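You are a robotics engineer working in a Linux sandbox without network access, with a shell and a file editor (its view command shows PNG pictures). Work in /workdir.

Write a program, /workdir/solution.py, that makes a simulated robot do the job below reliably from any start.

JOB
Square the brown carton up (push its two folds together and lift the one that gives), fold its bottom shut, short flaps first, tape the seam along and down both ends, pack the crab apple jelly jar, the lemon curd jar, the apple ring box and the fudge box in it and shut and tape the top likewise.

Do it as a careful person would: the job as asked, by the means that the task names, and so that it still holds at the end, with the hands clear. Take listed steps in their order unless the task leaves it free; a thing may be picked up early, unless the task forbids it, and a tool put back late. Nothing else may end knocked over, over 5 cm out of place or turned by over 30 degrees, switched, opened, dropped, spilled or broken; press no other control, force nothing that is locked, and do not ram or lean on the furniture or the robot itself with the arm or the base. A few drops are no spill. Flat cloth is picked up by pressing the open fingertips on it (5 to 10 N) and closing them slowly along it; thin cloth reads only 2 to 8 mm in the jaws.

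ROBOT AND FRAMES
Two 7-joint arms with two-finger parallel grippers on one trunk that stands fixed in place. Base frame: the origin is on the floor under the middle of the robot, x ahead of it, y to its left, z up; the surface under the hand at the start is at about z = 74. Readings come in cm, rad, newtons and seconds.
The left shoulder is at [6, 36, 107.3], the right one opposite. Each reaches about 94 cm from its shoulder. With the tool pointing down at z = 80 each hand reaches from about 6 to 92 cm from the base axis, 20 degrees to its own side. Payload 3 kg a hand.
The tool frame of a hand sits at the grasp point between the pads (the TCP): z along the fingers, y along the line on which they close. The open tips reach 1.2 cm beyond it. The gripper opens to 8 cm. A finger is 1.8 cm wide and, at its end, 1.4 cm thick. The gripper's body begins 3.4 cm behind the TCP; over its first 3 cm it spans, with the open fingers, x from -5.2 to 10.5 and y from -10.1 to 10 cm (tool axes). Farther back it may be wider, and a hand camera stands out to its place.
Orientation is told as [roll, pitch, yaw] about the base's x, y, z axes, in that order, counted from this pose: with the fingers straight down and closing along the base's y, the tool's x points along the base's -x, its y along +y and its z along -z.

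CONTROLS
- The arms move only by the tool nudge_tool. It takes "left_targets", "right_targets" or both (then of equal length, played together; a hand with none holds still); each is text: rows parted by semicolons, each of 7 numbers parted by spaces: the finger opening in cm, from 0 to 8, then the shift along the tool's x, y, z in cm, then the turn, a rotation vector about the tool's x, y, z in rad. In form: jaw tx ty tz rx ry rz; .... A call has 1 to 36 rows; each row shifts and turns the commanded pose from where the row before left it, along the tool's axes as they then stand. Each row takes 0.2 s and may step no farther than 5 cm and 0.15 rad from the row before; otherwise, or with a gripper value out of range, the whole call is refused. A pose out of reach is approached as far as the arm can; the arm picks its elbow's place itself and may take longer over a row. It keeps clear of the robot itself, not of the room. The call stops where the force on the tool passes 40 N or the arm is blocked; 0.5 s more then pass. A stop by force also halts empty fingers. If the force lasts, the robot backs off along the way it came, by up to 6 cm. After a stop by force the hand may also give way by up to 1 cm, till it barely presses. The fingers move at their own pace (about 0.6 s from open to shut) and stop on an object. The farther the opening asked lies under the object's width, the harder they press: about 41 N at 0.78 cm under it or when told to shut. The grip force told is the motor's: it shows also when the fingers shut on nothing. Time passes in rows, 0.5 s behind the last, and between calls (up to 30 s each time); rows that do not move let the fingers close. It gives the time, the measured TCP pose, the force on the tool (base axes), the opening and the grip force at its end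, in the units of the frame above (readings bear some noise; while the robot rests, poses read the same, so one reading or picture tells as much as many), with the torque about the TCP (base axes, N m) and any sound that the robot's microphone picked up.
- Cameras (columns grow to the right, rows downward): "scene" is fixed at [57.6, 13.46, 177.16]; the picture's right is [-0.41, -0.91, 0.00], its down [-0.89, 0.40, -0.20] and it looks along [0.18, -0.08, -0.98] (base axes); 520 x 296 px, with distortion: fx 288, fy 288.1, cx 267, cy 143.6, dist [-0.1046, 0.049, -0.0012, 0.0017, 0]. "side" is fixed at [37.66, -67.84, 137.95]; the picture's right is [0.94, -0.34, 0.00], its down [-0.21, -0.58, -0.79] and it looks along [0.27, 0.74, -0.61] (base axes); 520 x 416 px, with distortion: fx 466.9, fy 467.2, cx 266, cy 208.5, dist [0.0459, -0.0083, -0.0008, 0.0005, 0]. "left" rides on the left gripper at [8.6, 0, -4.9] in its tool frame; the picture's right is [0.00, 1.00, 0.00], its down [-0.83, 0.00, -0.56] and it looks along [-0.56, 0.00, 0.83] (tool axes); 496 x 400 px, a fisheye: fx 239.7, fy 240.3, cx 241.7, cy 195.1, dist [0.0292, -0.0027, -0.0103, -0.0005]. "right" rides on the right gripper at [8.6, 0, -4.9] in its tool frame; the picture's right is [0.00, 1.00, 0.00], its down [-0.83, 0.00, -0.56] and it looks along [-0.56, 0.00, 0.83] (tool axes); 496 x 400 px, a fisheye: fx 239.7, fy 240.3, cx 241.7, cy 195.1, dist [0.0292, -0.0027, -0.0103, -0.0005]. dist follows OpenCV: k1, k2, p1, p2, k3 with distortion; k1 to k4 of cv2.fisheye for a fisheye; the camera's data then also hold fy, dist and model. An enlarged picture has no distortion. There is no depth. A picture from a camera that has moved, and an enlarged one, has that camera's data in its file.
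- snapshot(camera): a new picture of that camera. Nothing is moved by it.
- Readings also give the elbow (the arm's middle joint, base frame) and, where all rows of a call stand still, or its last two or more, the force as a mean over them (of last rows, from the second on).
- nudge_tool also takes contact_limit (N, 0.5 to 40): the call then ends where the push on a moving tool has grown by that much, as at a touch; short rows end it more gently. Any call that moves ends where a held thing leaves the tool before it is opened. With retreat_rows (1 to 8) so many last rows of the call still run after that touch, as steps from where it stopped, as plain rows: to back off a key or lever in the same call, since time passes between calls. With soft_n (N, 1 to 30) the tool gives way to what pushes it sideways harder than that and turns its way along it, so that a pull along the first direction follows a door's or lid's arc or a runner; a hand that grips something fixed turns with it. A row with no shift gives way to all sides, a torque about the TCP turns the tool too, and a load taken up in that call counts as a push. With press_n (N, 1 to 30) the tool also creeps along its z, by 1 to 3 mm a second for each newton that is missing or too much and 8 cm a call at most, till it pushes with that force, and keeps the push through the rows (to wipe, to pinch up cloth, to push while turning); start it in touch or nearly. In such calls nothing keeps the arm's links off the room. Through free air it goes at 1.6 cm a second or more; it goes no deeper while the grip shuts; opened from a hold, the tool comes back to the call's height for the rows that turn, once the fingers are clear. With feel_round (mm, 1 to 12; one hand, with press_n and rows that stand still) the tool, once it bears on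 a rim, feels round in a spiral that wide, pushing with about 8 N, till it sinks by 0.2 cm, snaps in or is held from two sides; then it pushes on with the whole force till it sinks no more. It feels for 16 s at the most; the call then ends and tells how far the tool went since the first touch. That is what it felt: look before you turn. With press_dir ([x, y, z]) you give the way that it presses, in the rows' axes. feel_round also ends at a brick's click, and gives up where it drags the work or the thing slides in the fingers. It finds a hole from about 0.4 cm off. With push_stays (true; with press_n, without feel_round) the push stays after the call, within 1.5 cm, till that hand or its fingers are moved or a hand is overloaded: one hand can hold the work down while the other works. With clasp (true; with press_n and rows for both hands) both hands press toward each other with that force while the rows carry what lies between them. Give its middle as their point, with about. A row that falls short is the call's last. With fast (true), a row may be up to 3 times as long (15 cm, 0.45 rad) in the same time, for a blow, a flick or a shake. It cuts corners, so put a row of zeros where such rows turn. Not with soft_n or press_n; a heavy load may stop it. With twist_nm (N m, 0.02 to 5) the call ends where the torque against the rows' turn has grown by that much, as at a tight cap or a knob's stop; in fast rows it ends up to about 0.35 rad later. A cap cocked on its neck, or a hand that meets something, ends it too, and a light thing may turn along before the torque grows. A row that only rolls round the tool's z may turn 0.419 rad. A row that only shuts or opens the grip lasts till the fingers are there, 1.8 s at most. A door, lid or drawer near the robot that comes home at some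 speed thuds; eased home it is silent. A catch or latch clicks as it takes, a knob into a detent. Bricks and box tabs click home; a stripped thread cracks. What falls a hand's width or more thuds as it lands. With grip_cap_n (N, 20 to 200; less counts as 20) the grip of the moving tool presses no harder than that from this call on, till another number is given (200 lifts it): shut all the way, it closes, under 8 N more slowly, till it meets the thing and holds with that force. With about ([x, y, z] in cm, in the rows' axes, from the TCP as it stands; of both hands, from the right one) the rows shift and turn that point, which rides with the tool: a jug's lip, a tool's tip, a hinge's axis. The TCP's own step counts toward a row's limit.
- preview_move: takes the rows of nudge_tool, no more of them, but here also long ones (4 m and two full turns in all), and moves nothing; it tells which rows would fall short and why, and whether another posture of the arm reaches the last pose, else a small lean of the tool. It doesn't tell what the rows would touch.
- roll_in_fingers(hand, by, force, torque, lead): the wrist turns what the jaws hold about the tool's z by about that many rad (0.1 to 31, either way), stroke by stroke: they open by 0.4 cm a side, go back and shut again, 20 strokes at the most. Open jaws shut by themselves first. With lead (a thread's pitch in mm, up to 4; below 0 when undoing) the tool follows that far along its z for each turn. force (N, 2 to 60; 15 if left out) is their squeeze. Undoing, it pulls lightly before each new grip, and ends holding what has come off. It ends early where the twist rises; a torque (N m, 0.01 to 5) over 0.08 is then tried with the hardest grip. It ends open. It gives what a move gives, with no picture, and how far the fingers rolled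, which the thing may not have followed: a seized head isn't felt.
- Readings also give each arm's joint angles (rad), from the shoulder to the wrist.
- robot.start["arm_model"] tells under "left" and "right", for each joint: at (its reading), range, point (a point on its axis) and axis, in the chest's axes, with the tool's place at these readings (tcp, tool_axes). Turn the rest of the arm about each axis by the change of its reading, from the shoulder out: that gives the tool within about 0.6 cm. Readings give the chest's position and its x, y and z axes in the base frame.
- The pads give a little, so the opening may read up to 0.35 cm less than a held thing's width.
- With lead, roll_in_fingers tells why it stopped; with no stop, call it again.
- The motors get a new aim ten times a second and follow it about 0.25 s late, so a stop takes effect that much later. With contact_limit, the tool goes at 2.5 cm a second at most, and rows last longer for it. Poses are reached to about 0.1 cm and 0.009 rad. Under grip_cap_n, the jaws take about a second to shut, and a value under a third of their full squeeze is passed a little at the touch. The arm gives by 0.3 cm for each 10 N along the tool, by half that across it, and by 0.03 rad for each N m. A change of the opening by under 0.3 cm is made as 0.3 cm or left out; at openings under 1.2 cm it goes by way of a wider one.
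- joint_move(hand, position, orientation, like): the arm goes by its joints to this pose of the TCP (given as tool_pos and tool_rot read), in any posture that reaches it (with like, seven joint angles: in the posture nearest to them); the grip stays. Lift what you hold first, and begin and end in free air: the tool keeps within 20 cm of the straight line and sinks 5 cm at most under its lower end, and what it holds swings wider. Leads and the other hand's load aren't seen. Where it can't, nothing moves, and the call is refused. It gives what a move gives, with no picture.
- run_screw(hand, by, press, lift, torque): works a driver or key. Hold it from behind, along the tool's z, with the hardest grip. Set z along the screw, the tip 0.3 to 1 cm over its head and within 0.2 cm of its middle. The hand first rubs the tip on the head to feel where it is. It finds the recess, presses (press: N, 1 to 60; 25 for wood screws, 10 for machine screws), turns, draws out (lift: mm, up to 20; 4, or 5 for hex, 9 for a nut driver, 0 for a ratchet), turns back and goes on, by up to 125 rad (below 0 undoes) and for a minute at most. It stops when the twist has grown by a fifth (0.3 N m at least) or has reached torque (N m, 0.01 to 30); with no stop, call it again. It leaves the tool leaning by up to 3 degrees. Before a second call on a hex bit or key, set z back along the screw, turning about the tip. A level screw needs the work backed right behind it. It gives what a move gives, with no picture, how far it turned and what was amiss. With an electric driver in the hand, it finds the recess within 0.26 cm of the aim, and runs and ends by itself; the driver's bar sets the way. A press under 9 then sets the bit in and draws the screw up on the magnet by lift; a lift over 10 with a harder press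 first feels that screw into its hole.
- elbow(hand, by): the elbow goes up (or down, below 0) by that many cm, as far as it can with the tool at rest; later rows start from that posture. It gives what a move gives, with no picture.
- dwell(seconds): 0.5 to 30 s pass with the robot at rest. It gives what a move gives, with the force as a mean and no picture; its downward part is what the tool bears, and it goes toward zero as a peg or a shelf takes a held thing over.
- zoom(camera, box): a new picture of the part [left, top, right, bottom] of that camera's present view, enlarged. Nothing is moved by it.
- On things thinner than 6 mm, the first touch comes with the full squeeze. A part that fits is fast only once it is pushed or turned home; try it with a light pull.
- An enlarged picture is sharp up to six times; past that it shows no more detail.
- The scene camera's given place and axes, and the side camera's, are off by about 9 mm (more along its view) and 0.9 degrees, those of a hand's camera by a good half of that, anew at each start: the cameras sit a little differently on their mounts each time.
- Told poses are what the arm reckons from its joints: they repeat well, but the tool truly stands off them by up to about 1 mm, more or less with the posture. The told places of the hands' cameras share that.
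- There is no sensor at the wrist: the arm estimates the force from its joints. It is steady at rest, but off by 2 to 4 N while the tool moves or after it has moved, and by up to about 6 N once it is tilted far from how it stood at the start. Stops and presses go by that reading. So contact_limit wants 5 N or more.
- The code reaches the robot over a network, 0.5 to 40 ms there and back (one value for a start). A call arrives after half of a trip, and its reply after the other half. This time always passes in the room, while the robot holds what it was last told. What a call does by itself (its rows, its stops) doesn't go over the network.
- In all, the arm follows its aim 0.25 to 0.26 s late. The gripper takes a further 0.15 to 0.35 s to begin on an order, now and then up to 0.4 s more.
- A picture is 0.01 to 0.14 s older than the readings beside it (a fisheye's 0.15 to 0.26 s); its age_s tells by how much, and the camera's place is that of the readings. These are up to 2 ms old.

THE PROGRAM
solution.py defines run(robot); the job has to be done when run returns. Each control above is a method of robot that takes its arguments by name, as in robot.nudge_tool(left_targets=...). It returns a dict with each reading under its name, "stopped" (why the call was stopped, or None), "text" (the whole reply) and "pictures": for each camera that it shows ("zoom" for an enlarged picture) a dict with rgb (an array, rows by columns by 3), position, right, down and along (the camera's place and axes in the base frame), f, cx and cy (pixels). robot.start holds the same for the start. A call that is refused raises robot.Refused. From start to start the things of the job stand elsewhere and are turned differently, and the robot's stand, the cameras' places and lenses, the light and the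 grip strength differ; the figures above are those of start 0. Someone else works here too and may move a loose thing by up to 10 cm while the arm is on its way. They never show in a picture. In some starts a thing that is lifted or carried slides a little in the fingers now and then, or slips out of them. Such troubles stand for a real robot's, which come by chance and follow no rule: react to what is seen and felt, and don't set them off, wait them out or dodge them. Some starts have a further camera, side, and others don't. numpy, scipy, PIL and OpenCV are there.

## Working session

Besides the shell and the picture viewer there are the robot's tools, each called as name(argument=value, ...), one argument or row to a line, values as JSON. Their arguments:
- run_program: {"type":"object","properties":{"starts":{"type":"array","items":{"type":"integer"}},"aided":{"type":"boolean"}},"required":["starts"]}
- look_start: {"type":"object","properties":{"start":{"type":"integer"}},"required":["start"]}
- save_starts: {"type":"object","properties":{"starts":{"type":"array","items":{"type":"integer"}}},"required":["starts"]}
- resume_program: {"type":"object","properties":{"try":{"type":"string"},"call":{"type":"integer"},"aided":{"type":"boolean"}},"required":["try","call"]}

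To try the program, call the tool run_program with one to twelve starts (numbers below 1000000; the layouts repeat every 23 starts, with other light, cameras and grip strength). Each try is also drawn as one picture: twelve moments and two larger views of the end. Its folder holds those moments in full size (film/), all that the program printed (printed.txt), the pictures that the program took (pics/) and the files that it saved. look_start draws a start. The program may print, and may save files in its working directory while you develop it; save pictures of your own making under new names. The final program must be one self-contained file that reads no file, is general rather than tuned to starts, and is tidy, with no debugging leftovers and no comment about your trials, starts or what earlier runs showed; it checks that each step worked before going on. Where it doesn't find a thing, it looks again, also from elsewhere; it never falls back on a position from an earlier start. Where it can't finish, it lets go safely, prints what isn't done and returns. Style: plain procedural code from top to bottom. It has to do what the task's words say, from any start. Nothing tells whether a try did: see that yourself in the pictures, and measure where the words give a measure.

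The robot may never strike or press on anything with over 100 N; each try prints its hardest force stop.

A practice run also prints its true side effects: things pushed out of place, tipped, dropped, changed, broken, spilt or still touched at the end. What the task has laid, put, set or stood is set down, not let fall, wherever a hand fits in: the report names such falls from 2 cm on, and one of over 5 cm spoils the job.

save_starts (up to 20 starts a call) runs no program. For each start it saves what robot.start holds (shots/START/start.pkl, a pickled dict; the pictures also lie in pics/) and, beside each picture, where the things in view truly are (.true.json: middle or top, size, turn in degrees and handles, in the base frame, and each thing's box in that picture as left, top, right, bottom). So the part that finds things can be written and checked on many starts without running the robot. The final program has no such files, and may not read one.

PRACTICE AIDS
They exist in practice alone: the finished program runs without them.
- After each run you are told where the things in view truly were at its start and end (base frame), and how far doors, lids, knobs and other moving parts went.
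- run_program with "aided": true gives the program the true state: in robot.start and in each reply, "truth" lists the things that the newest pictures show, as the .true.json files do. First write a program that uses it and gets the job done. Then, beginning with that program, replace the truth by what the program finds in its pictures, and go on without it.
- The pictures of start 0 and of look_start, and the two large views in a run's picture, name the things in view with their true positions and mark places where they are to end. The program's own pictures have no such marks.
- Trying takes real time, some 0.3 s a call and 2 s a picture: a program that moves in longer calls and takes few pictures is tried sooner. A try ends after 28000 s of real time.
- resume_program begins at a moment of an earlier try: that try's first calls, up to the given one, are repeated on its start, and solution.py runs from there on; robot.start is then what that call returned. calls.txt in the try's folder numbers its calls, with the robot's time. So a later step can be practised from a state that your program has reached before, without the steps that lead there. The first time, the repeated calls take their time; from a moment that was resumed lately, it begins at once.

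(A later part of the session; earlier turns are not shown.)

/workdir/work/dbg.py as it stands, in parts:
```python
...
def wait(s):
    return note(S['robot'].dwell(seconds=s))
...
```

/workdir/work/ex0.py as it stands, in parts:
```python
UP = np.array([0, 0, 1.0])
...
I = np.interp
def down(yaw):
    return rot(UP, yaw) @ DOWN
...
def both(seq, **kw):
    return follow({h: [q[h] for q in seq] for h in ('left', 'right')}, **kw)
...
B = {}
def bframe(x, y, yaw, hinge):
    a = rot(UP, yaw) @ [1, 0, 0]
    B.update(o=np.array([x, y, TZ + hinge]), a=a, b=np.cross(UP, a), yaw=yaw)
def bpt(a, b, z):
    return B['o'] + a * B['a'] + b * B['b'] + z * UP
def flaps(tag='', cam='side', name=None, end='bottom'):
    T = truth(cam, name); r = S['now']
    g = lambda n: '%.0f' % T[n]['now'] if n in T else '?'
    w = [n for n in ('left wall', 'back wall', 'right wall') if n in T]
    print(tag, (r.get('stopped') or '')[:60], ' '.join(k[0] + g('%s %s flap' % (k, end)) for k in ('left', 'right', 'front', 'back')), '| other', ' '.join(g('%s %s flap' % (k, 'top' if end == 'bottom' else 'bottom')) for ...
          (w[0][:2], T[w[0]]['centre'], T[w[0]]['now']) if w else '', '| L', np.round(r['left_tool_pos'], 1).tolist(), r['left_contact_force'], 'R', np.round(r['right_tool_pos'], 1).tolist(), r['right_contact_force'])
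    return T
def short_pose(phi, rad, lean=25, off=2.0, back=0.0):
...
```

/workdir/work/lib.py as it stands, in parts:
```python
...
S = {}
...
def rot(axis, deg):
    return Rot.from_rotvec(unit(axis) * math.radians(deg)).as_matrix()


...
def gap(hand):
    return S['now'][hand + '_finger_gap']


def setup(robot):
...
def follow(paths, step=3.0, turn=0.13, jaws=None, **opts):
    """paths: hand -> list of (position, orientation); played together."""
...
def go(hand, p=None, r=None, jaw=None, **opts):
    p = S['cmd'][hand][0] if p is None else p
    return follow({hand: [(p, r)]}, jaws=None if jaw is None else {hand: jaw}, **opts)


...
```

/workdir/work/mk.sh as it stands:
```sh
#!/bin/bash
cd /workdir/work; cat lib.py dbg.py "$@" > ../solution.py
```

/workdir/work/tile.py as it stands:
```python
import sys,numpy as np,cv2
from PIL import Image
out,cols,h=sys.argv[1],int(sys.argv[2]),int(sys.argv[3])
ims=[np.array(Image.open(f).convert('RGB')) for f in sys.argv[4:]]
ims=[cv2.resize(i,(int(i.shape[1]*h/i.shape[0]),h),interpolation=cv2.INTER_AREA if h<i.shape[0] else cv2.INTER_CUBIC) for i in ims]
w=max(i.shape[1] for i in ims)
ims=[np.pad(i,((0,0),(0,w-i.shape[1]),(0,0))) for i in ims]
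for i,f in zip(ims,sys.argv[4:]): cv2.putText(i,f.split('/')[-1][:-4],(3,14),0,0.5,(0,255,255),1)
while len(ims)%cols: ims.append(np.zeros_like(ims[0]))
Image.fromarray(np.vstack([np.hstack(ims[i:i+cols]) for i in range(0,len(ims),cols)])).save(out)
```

resume_program(
  try="029_start42",
  call=67,
  aided=true,
)

```text
start 42: the program ran to its end; ended at 171 s after 17 calls; force stops 0; side effects: none; picture: runs/030_start42/film.png
truly, at the start (base frame, cm): brown carton middle [73.0, 7.5, 74.2], turned -90.0 degrees; crab apple jelly jar middle [56.5, 19.7, 77.1], turned 68.0 degrees; brown carton inside top [68.8, 7.5, 81.8], turned -90.0 degrees; lemon curd jar middle [60.6, -26.9, 77.1], turned -67.0 degrees; apple ring box middle [79.4, 26.6, 77.0], turned -119.0 degrees; fudge box middle [72.1, -30.3, 76.0], turned -144.0 degrees; brown carton right bottom flap middle [64.8, -10.5, 74.4], turned to -0.0 degrees (shut 90.0, open 0.0); brown carton right wall middle [73.0, -10.6, 74.4], turned to 2.0 degrees (shut 90.0, open 0.0); brown carton back bottom flap middle [64.4, -7.5, 75.1], turned to 0.0 degrees (shut 90.0, open 0.0); brown carton back wall middle [73.0, -7.5, 75.1], turned to 178.0 degrees (shut 90.0, open 0.0); brown carton right top flap middle [81.2, -10.5, 74.4], turned to -0.0 degrees (shut 90.0, open 0.0); brown carton back top flap middle [81.6, -7.5, 75.1], turned to 0.0 degrees (shut 90.0, open 0.0); brown carton left bottom flap middle [64.8, 10.5, 74.8], turned to 0.0 degrees (shut 90.0, open 0.0); brown carton front bottom flap middle [64.4, 7.5, 74.2], turned to 0.0 degrees (shut 90.0, open 0.0); brown carton left wall middle [73.0, 10.5, 74.8], turned to 2.0 degrees (shut 90.0, open 0.0); brown carton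 front top flap middle [81.6, 7.5, 74.2], turned to 0.0 degrees (shut 90.0, open 0.0)
truly, at the end (base frame, cm): brown carton middle [56.3, -4.1, 86.4], turned -92.0 degrees; crab apple jelly jar middle [59.9, 55.1, 77.1], turned 68.0 degrees; brown carton inside top [63.9, -4.3, 90.6], turned -92.0 degrees; lemon curd jar middle [58.0, -56.0, 77.1], turned -67.0 degrees; apple ring box middle [71.9, 55.1, 77.0], turned -180.0 degrees; fudge box middle [67.9, -56.0, 76.0], turned -180.0 degrees; brown carton left bottom flap middle [64.0, 2.9, 93.0], turned to 55.0 degrees (shut 90.0, open 0.0); brown carton right bottom flap middle [63.8, -12.2, 93.0], turned to 54.8 degrees (shut 90.0, open 0.0); brown carton left wall middle [64.3, 6.1, 86.4], turned to 87.6 degrees (shut 90.0, open 0.0); brown carton right wall middle [63.6, -15.3, 86.4], turned to 87.6 degrees (shut 90.0, open 0.0); brown carton back bottom flap middle [71.6, -5.2, 95.0], turned to 0.0 degrees (shut 90.0, open 0.0); brown carton front bottom flap middle [56.3, -4.1, 95.0], turned to 0.1 degrees (shut 90.0, open 0.0); brown carton back wall middle [71.6, -5.2, 86.4], turned to 92.4 degrees (shut 90.0, open 0.0); brown carton left top flap middle [64.3, 6.1, 78.2], turned to 0.0 degrees (shut 90.0, open 0.0); brown carton right top flap middle [63.6, -15.3, 78.2], turned to -0.0 degrees (shut 90.0, open 0.0); brown carton back top flap middle [71.6, -5.2, 77.8], turned to 0.4 degrees (shut 90.0, open 0.0)
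truly, parts that move: brown carton right bottom flap turns from 90 (shut) to 0 (open) degrees: -0 at the start, -0 to 107 on the way, 54.8 at the end; brown carton right wall turns from 90 (shut) to 0 (open) degrees: 2 at the start, 2 to 88.5 on the way, 87.6 at the end; brown carton back bottom flap turns from 90 (shut) to 0 (open) degrees: 0 at the start, 0 to 0 on the way, 0 at the end; brown carton back wall turns from 90 (shut) to 0 (open) degrees: 178 at the start, 91.5 to 178 on the way, 92.4 at the end; brown carton right top flap turns from 90 (shut) to 0 (open) degrees: -0 at the start, -0 to -0 on the way, -0 at the end; brown carton back top flap turns from 90 (shut) to 0 (open) degrees: 0 at the start, -0.2 to 0.5 on the way, 0.4 at the end; brown carton left bottom flap turns from 90 (shut) to 0 (open) degrees: 0 at the start, 0 to 107.5 on the way, 55 at the end; brown carton front bottom flap turns from 90 (shut) to 0 (open) degrees: 0 at the start, 0 to 0.1 on the way, 0.1 at the end
[[ 0.91 -0.    0.42]
 [-0.   -1.    0.  ]
 [ 0.42 -0.   -0.91]]
SHORT ['left hand out of reach, approached as far as the arm can: row 1 (row 1: joint 7 at its end (1 is at the shoulder); short by 1.8 cm and 0.017 rad)']
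 t 146.4 stopped None
    left [66.36, 16.37, 106.31] [0.0, 0.436, -3.14] F [0.0, -1.2, 0.0] M [0.0, 0.04, -0.14] gap 3.99 0.1 q [-0.18, 0.117, 0.515, 2.096, -0.37, 0.557, -2.541]
    right [66.24, -26.08, 106.25] [-0.002, 0.437, 3.142] F [-0.7, 0.9, -3.1] M [-0.38, -0.3, -0.14] gap 3.98 0.1 q [0.117, 0.03, 0.049, 2.206, -0.154, 0.48, -2.854]
in 45  l42 r43 f0 b0 | other 0 -0 ? 0 ('le', [64.1, 5.9, 86.4], 88.4) | L [66.3, 7.5, 96.4] [-1.5, 4.3, 4.2] R [66.3, -17.3, 96.4] [0.7, -7.5, 0.5]
out  l18 r19 f0 b0 | other 0 -0 ? 0 ('le', [64.0, 5.9, 86.4], 87.7) | L [66.3, 11.4, 97.8] [-0.3, -0.5, 0.2] R [66.4, -21.1, 97.8] [-1.1, -0.3, -2.0]
in 90  l87 r87 f0 b0 | other 0 -0 ? 0 ('le', [64.2, 5.9, 86.4], 88.2) | L [66.3, 5.6, 92.7] [-1.2, 2.0, 4.6] R [66.4, -15.3, 92.7] [1.2, -3.1, 3.0]
out  l43 r43 f0 b0 | other 0 -0 ? 0 ('le', [64.1, 6.0, 86.4], 87.8) | L [66.3, 9.5, 97.5] [-0.4, -0.9, -1.4] R [66.4, -19.2, 97.5] [0.6, -1.7, -2.1]
in 110  l108 r107 f0 b0 | other 0 -0 ? 0 ('le', [64.4, 6.0, 86.4], 88.3) | L [66.3, 5.1, 90.9] [0.3, 7.4, 5.6] R [66.4, -14.8, 91.0] [-0.6, -8.4, 4.7]
out  l55 r55 f0 b0 | other 0 -0 ? 0 ('le', [64.3, 6.1, 86.4], 87.6) | L [66.3, 9.5, 97.5] [-0.8, -1.4, -0.4] R [66.4, -19.2, 97.5] [0.9, -1.3, -4.1]
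```

```bash
cd /workdir/work; cat > e9.py <<'E'
def run(robot):
    setup(robot)
    bframe(63.95, -4.6, -92, 17.2)
    S['jaw'] = {'left': 8, 'right': 8}
    def sp(f):
        if f <= 90: return short_pose(f, 5.5)
        q = short_pose(90, 5.5); d = (5.5 - 1.4 + 0.3) * math.tan(math.radians(f - 90))
        return {h: (q[h][0] - d * UP, q[h][1]) for h in q}
    at = 45
    for top, hold in ((105, 0), (105, 12), (120, 0), (130, 0), (130, 10)):
        both([sp(f) for f in range(at + 5, top + 1, 5)], step=1)
        if hold: wait(hold)
        flaps('in %d hold %d' % (top, hold), 'side', 'in%d' % top)
        both([sp(f) for f in range(top - 5, at - 1, -5)], step=1)
        flaps('out', 'side', 'out%d' % top)
    wait(20)
    flaps('later')
E
./mk.sh ex0.py e9.py; tail -1 ../runs/030_start42/calls.txt
```

```text
84 170.5 s snapshot
```

resume_program(
  try="030_start42",
  call=84,
  aided=true,
)

```text
start 42: the program ran to its end; ended at 251 s after 24 calls; force stops 0; side effects: none; picture: runs/031_start42/film.png
truly, at the start (base frame, cm): brown carton middle [73.0, 7.5, 74.2], turned -90.0 degrees; crab apple jelly jar middle [56.5, 19.7, 77.1], turned 68.0 degrees; brown carton inside top [68.8, 7.5, 81.8], turned -90.0 degrees; lemon curd jar middle [60.6, -26.9, 77.1], turned -67.0 degrees; apple ring box middle [79.4, 26.6, 77.0], turned -119.0 degrees; fudge box middle [72.1, -30.3, 76.0], turned -144.0 degrees; brown carton right bottom flap middle [64.8, -10.5, 74.4], turned to -0.0 degrees (shut 90.0, open 0.0); brown carton right wall middle [73.0, -10.6, 74.4], turned to 2.0 degrees (shut 90.0, open 0.0); brown carton back bottom flap middle [64.4, -7.5, 75.1], turned to 0.0 degrees (shut 90.0, open 0.0); brown carton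 back wall middle [73.0, -7.5, 75.1], turned to 178.0 degrees (shut 90.0, open 0.0); brown carton right top flap middle [81.2, -10.5, 74.4], turned to -0.0 degrees (shut 90.0, open 0.0); brown carton back top flap middle [81.6, -7.5, 75.1], turned to 0.0 degrees (shut 90.0, open 0.0); brown carton left bottom flap middle [64.8, 10.5, 74.8], turned to 0.0 degrees (shut 90.0, open 0.0); brown carton front bottom flap middle [64.4, 7.5, 74.2], turned to 0.0 degrees (shut 90.0, open 0.0); brown carton left wall middle [73.0, 10.5, 74.8], turned to 2.0 degrees (shut 90.0, open 0.0); brown carton front top flap middle [81.6, 7.5, 74.2], turned to 0.0 degrees (shut 90.0, open 0.0)
truly, at the end (base frame, cm): brown carton middle [56.1, -3.9, 86.4], turned -92.0 degrees; crab apple jelly jar middle [59.9, 55.1, 77.1], turned 68.0 degrees; brown carton inside top [63.8, -4.2, 90.6], turned -92.0 degrees; lemon curd jar middle [58.0, -56.0, 77.1], turned -67.0 degrees; apple ring box middle [71.9, 55.1, 77.0], turned -180.0 degrees; fudge box middle [67.9, -56.0, 76.0], turned -180.0 degrees; brown carton right bottom flap middle [63.7, -11.6, 92.0], turned to 72.5 degrees (shut 90.0, open 0.0); brown carton left bottom flap middle [63.9, 2.5, 92.0], turned to 72.6 degrees (shut 90.0, open 0.0); brown carton left wall middle [64.2, 6.1, 86.4], turned to 87.4 degrees (shut 90.0, open 0.0); brown carton right wall middle [63.4, -15.2, 86.4], turned to 87.4 degrees (shut 90.0, open 0.0); brown carton back bottom flap middle [71.4, -5.1, 95.0], turned to -0.1 degrees (shut 90.0, open 0.0); brown carton front bottom flap middle [56.1, -3.9, 95.0], turned to -0.6 degrees (shut 90.0, open 0.0); brown carton back wall middle [71.4, -5.1, 86.4], turned to 92.6 degrees (shut 90.0, open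 0.0); brown carton left top flap middle [64.2, 6.1, 78.2], turned to 0.0 degrees (shut 90.0, open 0.0); brown carton right top flap middle [63.4, -15.2, 78.2], turned to -0.0 degrees (shut 90.0, open 0.0); brown carton back top flap middle [71.4, -5.1, 77.8], turned to 0.4 degrees (shut 90.0, open 0.0)
truly, parts that move: brown carton right bottom flap turns from 90 (shut) to 0 (open) degrees: -0 at the start, -0 to 120.7 on the way, 72.5 at the end; brown carton right wall turns from 90 (shut) to 0 (open) degrees: 2 at the start, 2 to 88.4 on the way, 87.4 at the end; brown carton back bottom flap turns from 90 (shut) to 0 (open) degrees: 0 at the start, -0.7 to 0.7 on the way, -0.1 at the end; brown carton back wall turns from 90 (shut) to 0 (open) degrees: 178 at the start, 91.6 to 178 on the way, 92.6 at the end; brown carton right top flap turns from 90 (shut) to 0 (open) degrees: -0 at the start, -0 to -0 on the way, -0 at the end; brown carton back top flap turns from 90 (shut) to 0 (open) degrees: 0 at the start, -0.2 to 1.4 on the way, 0.4 at the end; brown carton left bottom flap turns from 90 (shut) to 0 (open) degrees: 0 at the start, 0 to 121.7 on the way, 72.6 at the end; brown carton front bottom flap turns from 90 (shut) to 0 (open) degrees: 0 at the start, -0.6 to 0.1 on the way, -0.6 at the end
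in 105 hold 0  l102 r101 f-0 b-0 | other 0 -0 ? 0 ('le', [64.0, 6.0, 86.4], 87.4) | L [66.6, 5.7, 91.6] [0.5, 1.1, 4.9] R [65.9, -15.1, 91.6] [-0.4, -3.9, 3.8]
out  l56 r55 f-0 b-0 | other 0 -0 ? 0 ('le', [64.0, 6.0, 86.4], 87.2) | L [66.8, 7.6, 96.4] [-0.7, 0.0, -1.2] R [65.9, -17.0, 96.4] [-2.2, 0.0, -3.6]
in 105 hold 12  l102 r102 f-0 b-1 | other 0 -0 ? 1 ('le', [64.1, 6.0, 86.4], 87.4) | L [66.6, 5.7, 91.6] [-0.2, 1.3, 4.2] R [65.9, -15.2, 91.6] [-1.6, -4.8, 0.2]
out  l58 r58 f-0 b-1 | other 0 -0 ? 1 ('le', [64.1, 6.0, 86.4], 87.4) | L [66.7, 7.6, 96.4] [-0.1, -1.6, -0.9] R [65.8, -17.0, 96.4] [-0.9, -0.5, -1.8]
in 120 hold 0  l118 r117 f-0 b-1 | other 0 -0 ? 1 ('le', [64.2, 6.0, 86.4], 87.4) | L [66.6, 5.7, 90.2] [-1.0, 0.8, 5.6] R [66.0, -15.0, 90.2] [1.3, -2.2, 1.5]
out  l63 r63 f-0 b-1 | other 0 -0 ? 0 ('le', [64.1, 6.1, 86.4], 87.2) | L [66.7, 7.6, 96.4] [-0.2, -0.9, 0.0] R [65.8, -17.0, 96.4] [-1.6, -1.8, -3.6]
in 130 hold 0  l122 r121 f-1 b0 | other 0 -0 1 1 ('le', [64.3, 6.1, 86.4], 87.4) | L [66.7, 5.7, 89.8] [1.1, -0.6, 15.8] R [66.0, -15.0, 89.8] [-0.9, -4.3, 13.7]
out  l67 r67 f-1 b-0 | other 0 -0 ? 1 ('le', [64.2, 6.1, 86.4], 87.3) | L [66.7, 7.6, 96.4] [0.2, -1.8, -0.7] R [65.8, -16.9, 96.5] [-0.2, -0.4, -1.9]
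in 130 hold 10  l121 r121 f-1 b1 | other 0 -0 ? 1 ('le', [64.3, 6.1, 86.4], 87.5) | L [66.7, 5.6, 89.9] [0.7, 0.4, 14.9] R [66.0, -15.0, 89.8] [-4.7, -0.7, 13.1]
out  l73 r72 f-1 b-0 | other 0 -0 ? 0 ('le', [64.2, 6.1, 86.4], 87.4) | L [66.7, 7.5, 96.4] [0.8, -1.0, -1.1] R [65.8, -17.0, 96.4] [-1.8, -1.2, -2.8]
later  l73 r72 f-1 b-0 | other 0 -0 ? 0 ('le', [64.2, 6.1, 86.4], 87.4) | L [66.7, 7.5, 96.4] [0.8, -1.1, -1.1] R [65.8, -17.0, 96.4] [-1.7, -1.3, -3.0]
```

```bash
cd /workdir/runs; cd $(ls -d 0* | tail -1); python ../../work/tile.py ../../work/t.png 3 416 in105.png in130.png out130.png
```

```text
(no output)
```

View /workdir/work/t.png

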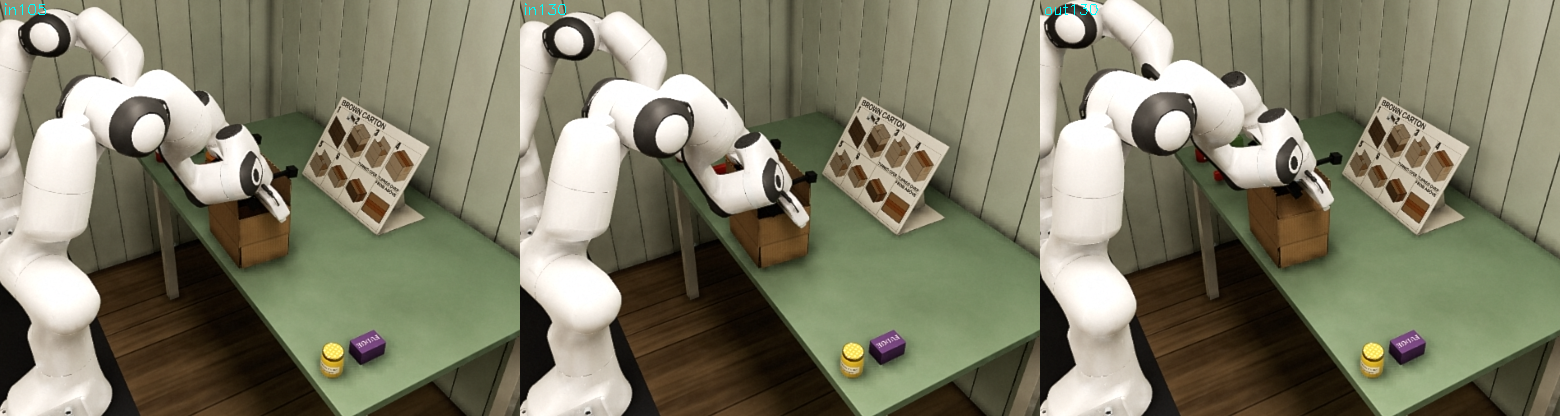

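```bash
cd /workdir/work
cat >> ex0.py <<'E'
def long_pose(phi, rad=6.0, lean=35, back=0.0, along=0.0):
    out = {}
    for h, s in (('left', 1), ('right', -1)):
        M = rot(B['a'], -s * lean) @ down(B['yaw'] - s * 90)
        f = math.radians(phi)
        tip = bpt(along, s * (7.5 - rad * math.sin(f) + (0.35 + back) * math.cos(f)), rad * math.cos(f) + (0.35 + back) * math.sin(f))
        out[h] = (tip - M @ [-0.88 if phi < 90 - lean else 0.88, 0, 1.2] + (0 if phi < 90 - lean else M[:, 0] * 1.76 * I(phi, [90 - lean, 90], [1, 0.6])), M)
    return out
E
cat > e9.py <<'E'
def run(robot):
    setup(robot)
    bframe(63.8, -4.5, -92, 17.2)
    both([{h: (S['cmd'][h][0] + 10 * UP, None) for h in ('left', 'right')}])
    go('left', [58, 30, 108], step=4.5)
    go('left', [58, 30, 108], down(-90))
    go('right', bpt(0, -7.7, 14), down(-92 + 180), jaw=4)
    go('right', bpt(0, -7.7, 5.7))
    go('right', jaw=0)
    print(gap('right'))
    P = []
    for k in range(1, 11):
        bframe(63.8 + 0.22 * k, -4.5 + 0.45 * k, -92 + 9.2 * k, 17.2)
        P.append((bpt(0, -7.7, 5.7), down(B['yaw'] + 180)))
    follow({'right': P}, step=1.5)
    go('right', jaw=4)
    go('right', bpt(0, -12, 12) + [0, 4, 0])
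    T = flaps('turned', 'side', 'turned')
    print({n: T[n]['centre'] for n in T if 'wall' in n})
E
./mk.sh ex0.py e9.py; tail -1 ../runs/031_start42/calls.txt
```

```text
108 251.3 s snapshot
```

resume_program(
  try="031_start42",
  call=108,
  aided=true,
)

```text
start 42: the program ran to its end; ended at 271 s after 10 calls; force stops 0; side effects: none; picture: runs/032_start42/film.png
truly, at the start (base frame, cm): brown carton middle [73.0, 7.5, 74.2], turned -90.0 degrees; crab apple jelly jar middle [56.5, 19.7, 77.1], turned 68.0 degrees; brown carton inside top [68.8, 7.5, 81.8], turned -90.0 degrees; lemon curd jar middle [60.6, -26.9, 77.1], turned -67.0 degrees; apple ring box middle [79.4, 26.6, 77.0], turned -119.0 degrees; fudge box middle [72.1, -30.3, 76.0], turned -144.0 degrees; brown carton right bottom flap middle [64.8, -10.5, 74.4], turned to -0.0 degrees (shut 90.0, open 0.0); brown carton right wall middle [73.0, -10.6, 74.4], turned to 2.0 degrees (shut 90.0, open 0.0); brown carton back bottom flap middle [64.4, -7.5, 75.1], turned to 0.0 degrees (shut 90.0, open 0.0); brown carton back wall middle [73.0, -7.5, 75.1], turned to 178.0 degrees (shut 90.0, open 0.0); brown carton right top flap middle [81.2, -10.5, 74.4], turned to -0.0 degrees (shut 90.0, open 0.0); brown carton back top flap middle [81.6, -7.5, 75.1], turned to 0.0 degrees (shut 90.0, open 0.0); brown carton left bottom flap middle [64.8, 10.5, 74.8], turned to 0.0 degrees (shut 90.0, open 0.0); brown carton front bottom flap middle [64.4, 7.5, 74.2], turned to 0.0 degrees (shut 90.0, open 0.0); brown carton left wall middle [73.0, 10.5, 74.8], turned to 2.0 degrees (shut 90.0, open 0.0); brown carton front top flap middle [81.6, 7.5, 74.2], turned to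 0.0 degrees (shut 90.0, open 0.0)
truly, at the end (base frame, cm): brown carton middle [65.8, -7.7, 86.4], turned 0.0 degrees; crab apple jelly jar middle [59.9, 55.1, 77.1], turned 68.0 degrees; brown carton inside top [65.8, -0.1, 90.6], turned 0.0 degrees; lemon curd jar middle [58.0, -56.0, 77.1], turned -67.0 degrees; apple ring box middle [71.9, 55.1, 77.0], turned -180.0 degrees; fudge box middle [67.9, -56.0, 76.0], turned -180.0 degrees; brown carton front bottom flap middle [65.8, -7.7, 95.0], turned to 0.2 degrees (shut 90.0, open 0.0); brown carton left bottom flap middle [59.1, -0.2, 92.0], turned to 72.6 degrees (shut 90.0, open 0.0); brown carton right bottom flap middle [73.2, 0.1, 92.0], turned to 72.4 degrees (shut 90.0, open 0.0); brown carton back bottom flap middle [66.5, 7.6, 95.0], turned to -0.1 degrees (shut 90.0, open 0.0); brown carton left wall middle [55.5, -0.1, 86.4], turned to 87.4 degrees (shut 90.0, open 0.0); brown carton right wall middle [76.8, 0.0, 86.4], turned to 87.4 degrees (shut 90.0, open 0.0); brown carton back wall middle [66.5, 7.6, 86.4], turned to 92.6 degrees (shut 90.0, open 0.0); brown carton front top flap middle [65.8, -7.7, 77.8], turned to 0.4 degrees (shut 90.0, open 0.0); brown carton left top flap middle [55.5, -0.1, 78.2], turned to 0.0 degrees (shut 90.0, open 0.0); brown carton right top flap middle [76.8, -0.1, 78.2], turned to -0.0 degrees (shut 90.0, open 0.0)
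truly, parts that move: brown carton right bottom flap turns from 90 (shut) to 0 (open) degrees: -0 at the start, -0 to 120.7 on the way, 72.4 at the end; brown carton right wall turns from 90 (shut) to 0 (open) degrees: 2 at the start, 2 to 87.5 on the way, 87.4 at the end; brown carton back bottom flap turns from 90 (shut) to 0 (open) degrees: 0 at the start, -0.7 to 0.7 on the way, -0.1 at the end; brown carton back wall turns from 90 (shut) to 0 (open) degrees: 178 at the start, 92.5 to 178 on the way, 92.6 at the end; brown carton right top flap turns from 90 (shut) to 0 (open) degrees: -0 at the start, -0 to -0 on the way, -0 at the end; brown carton back top flap turns from 90 (shut) to 0 (open) degrees: 0 at the start, 0 to 1.4 on the way, 0.4 at the end; brown carton left bottom flap turns from 90 (shut) to 0 (open) degrees: 0 at the start, 0 to 121.7 on the way, 72.6 at the end; brown carton front bottom flap turns from 90 (shut) to 0 (open) degrees: 0 at the start, -0.6 to 0.2 on the way, 0.2 at the end
0.34
turned  l73 r72 f0 b-0 | other 0 -0 0 ? ('le', [55.5, -0.1, 86.4], 87.4) | L [58.0, 30.0, 108.0] [0.1, -0.6, 0.6] R [66.1, -8.0, 103.3] [-0.1, -1.7, -5.6]
{'left wall': [55.5, -0.1, 86.4], 'right wall': [76.8, 0.0, 86.4], 'back wall': [66.5, 7.6, 86.4]}
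```

```bash
cd /workdir; ls work; ls runs | tail -5
```

```text
dbg.py
e1.py
e2.py
e3.py
e4.py
e5.py
e6.py
e7.py
e8.py
e9.py
ex0.py
gun0.py
k1.py
kin.py
lay.py
lib.py
mk.sh
montage.py
om.py
ortho.py
scene_m0.png
scene_m1.png
sq0.py
t.png
tile.py
028_start42
029_start42
030_start42
031_start42
032_start42
```

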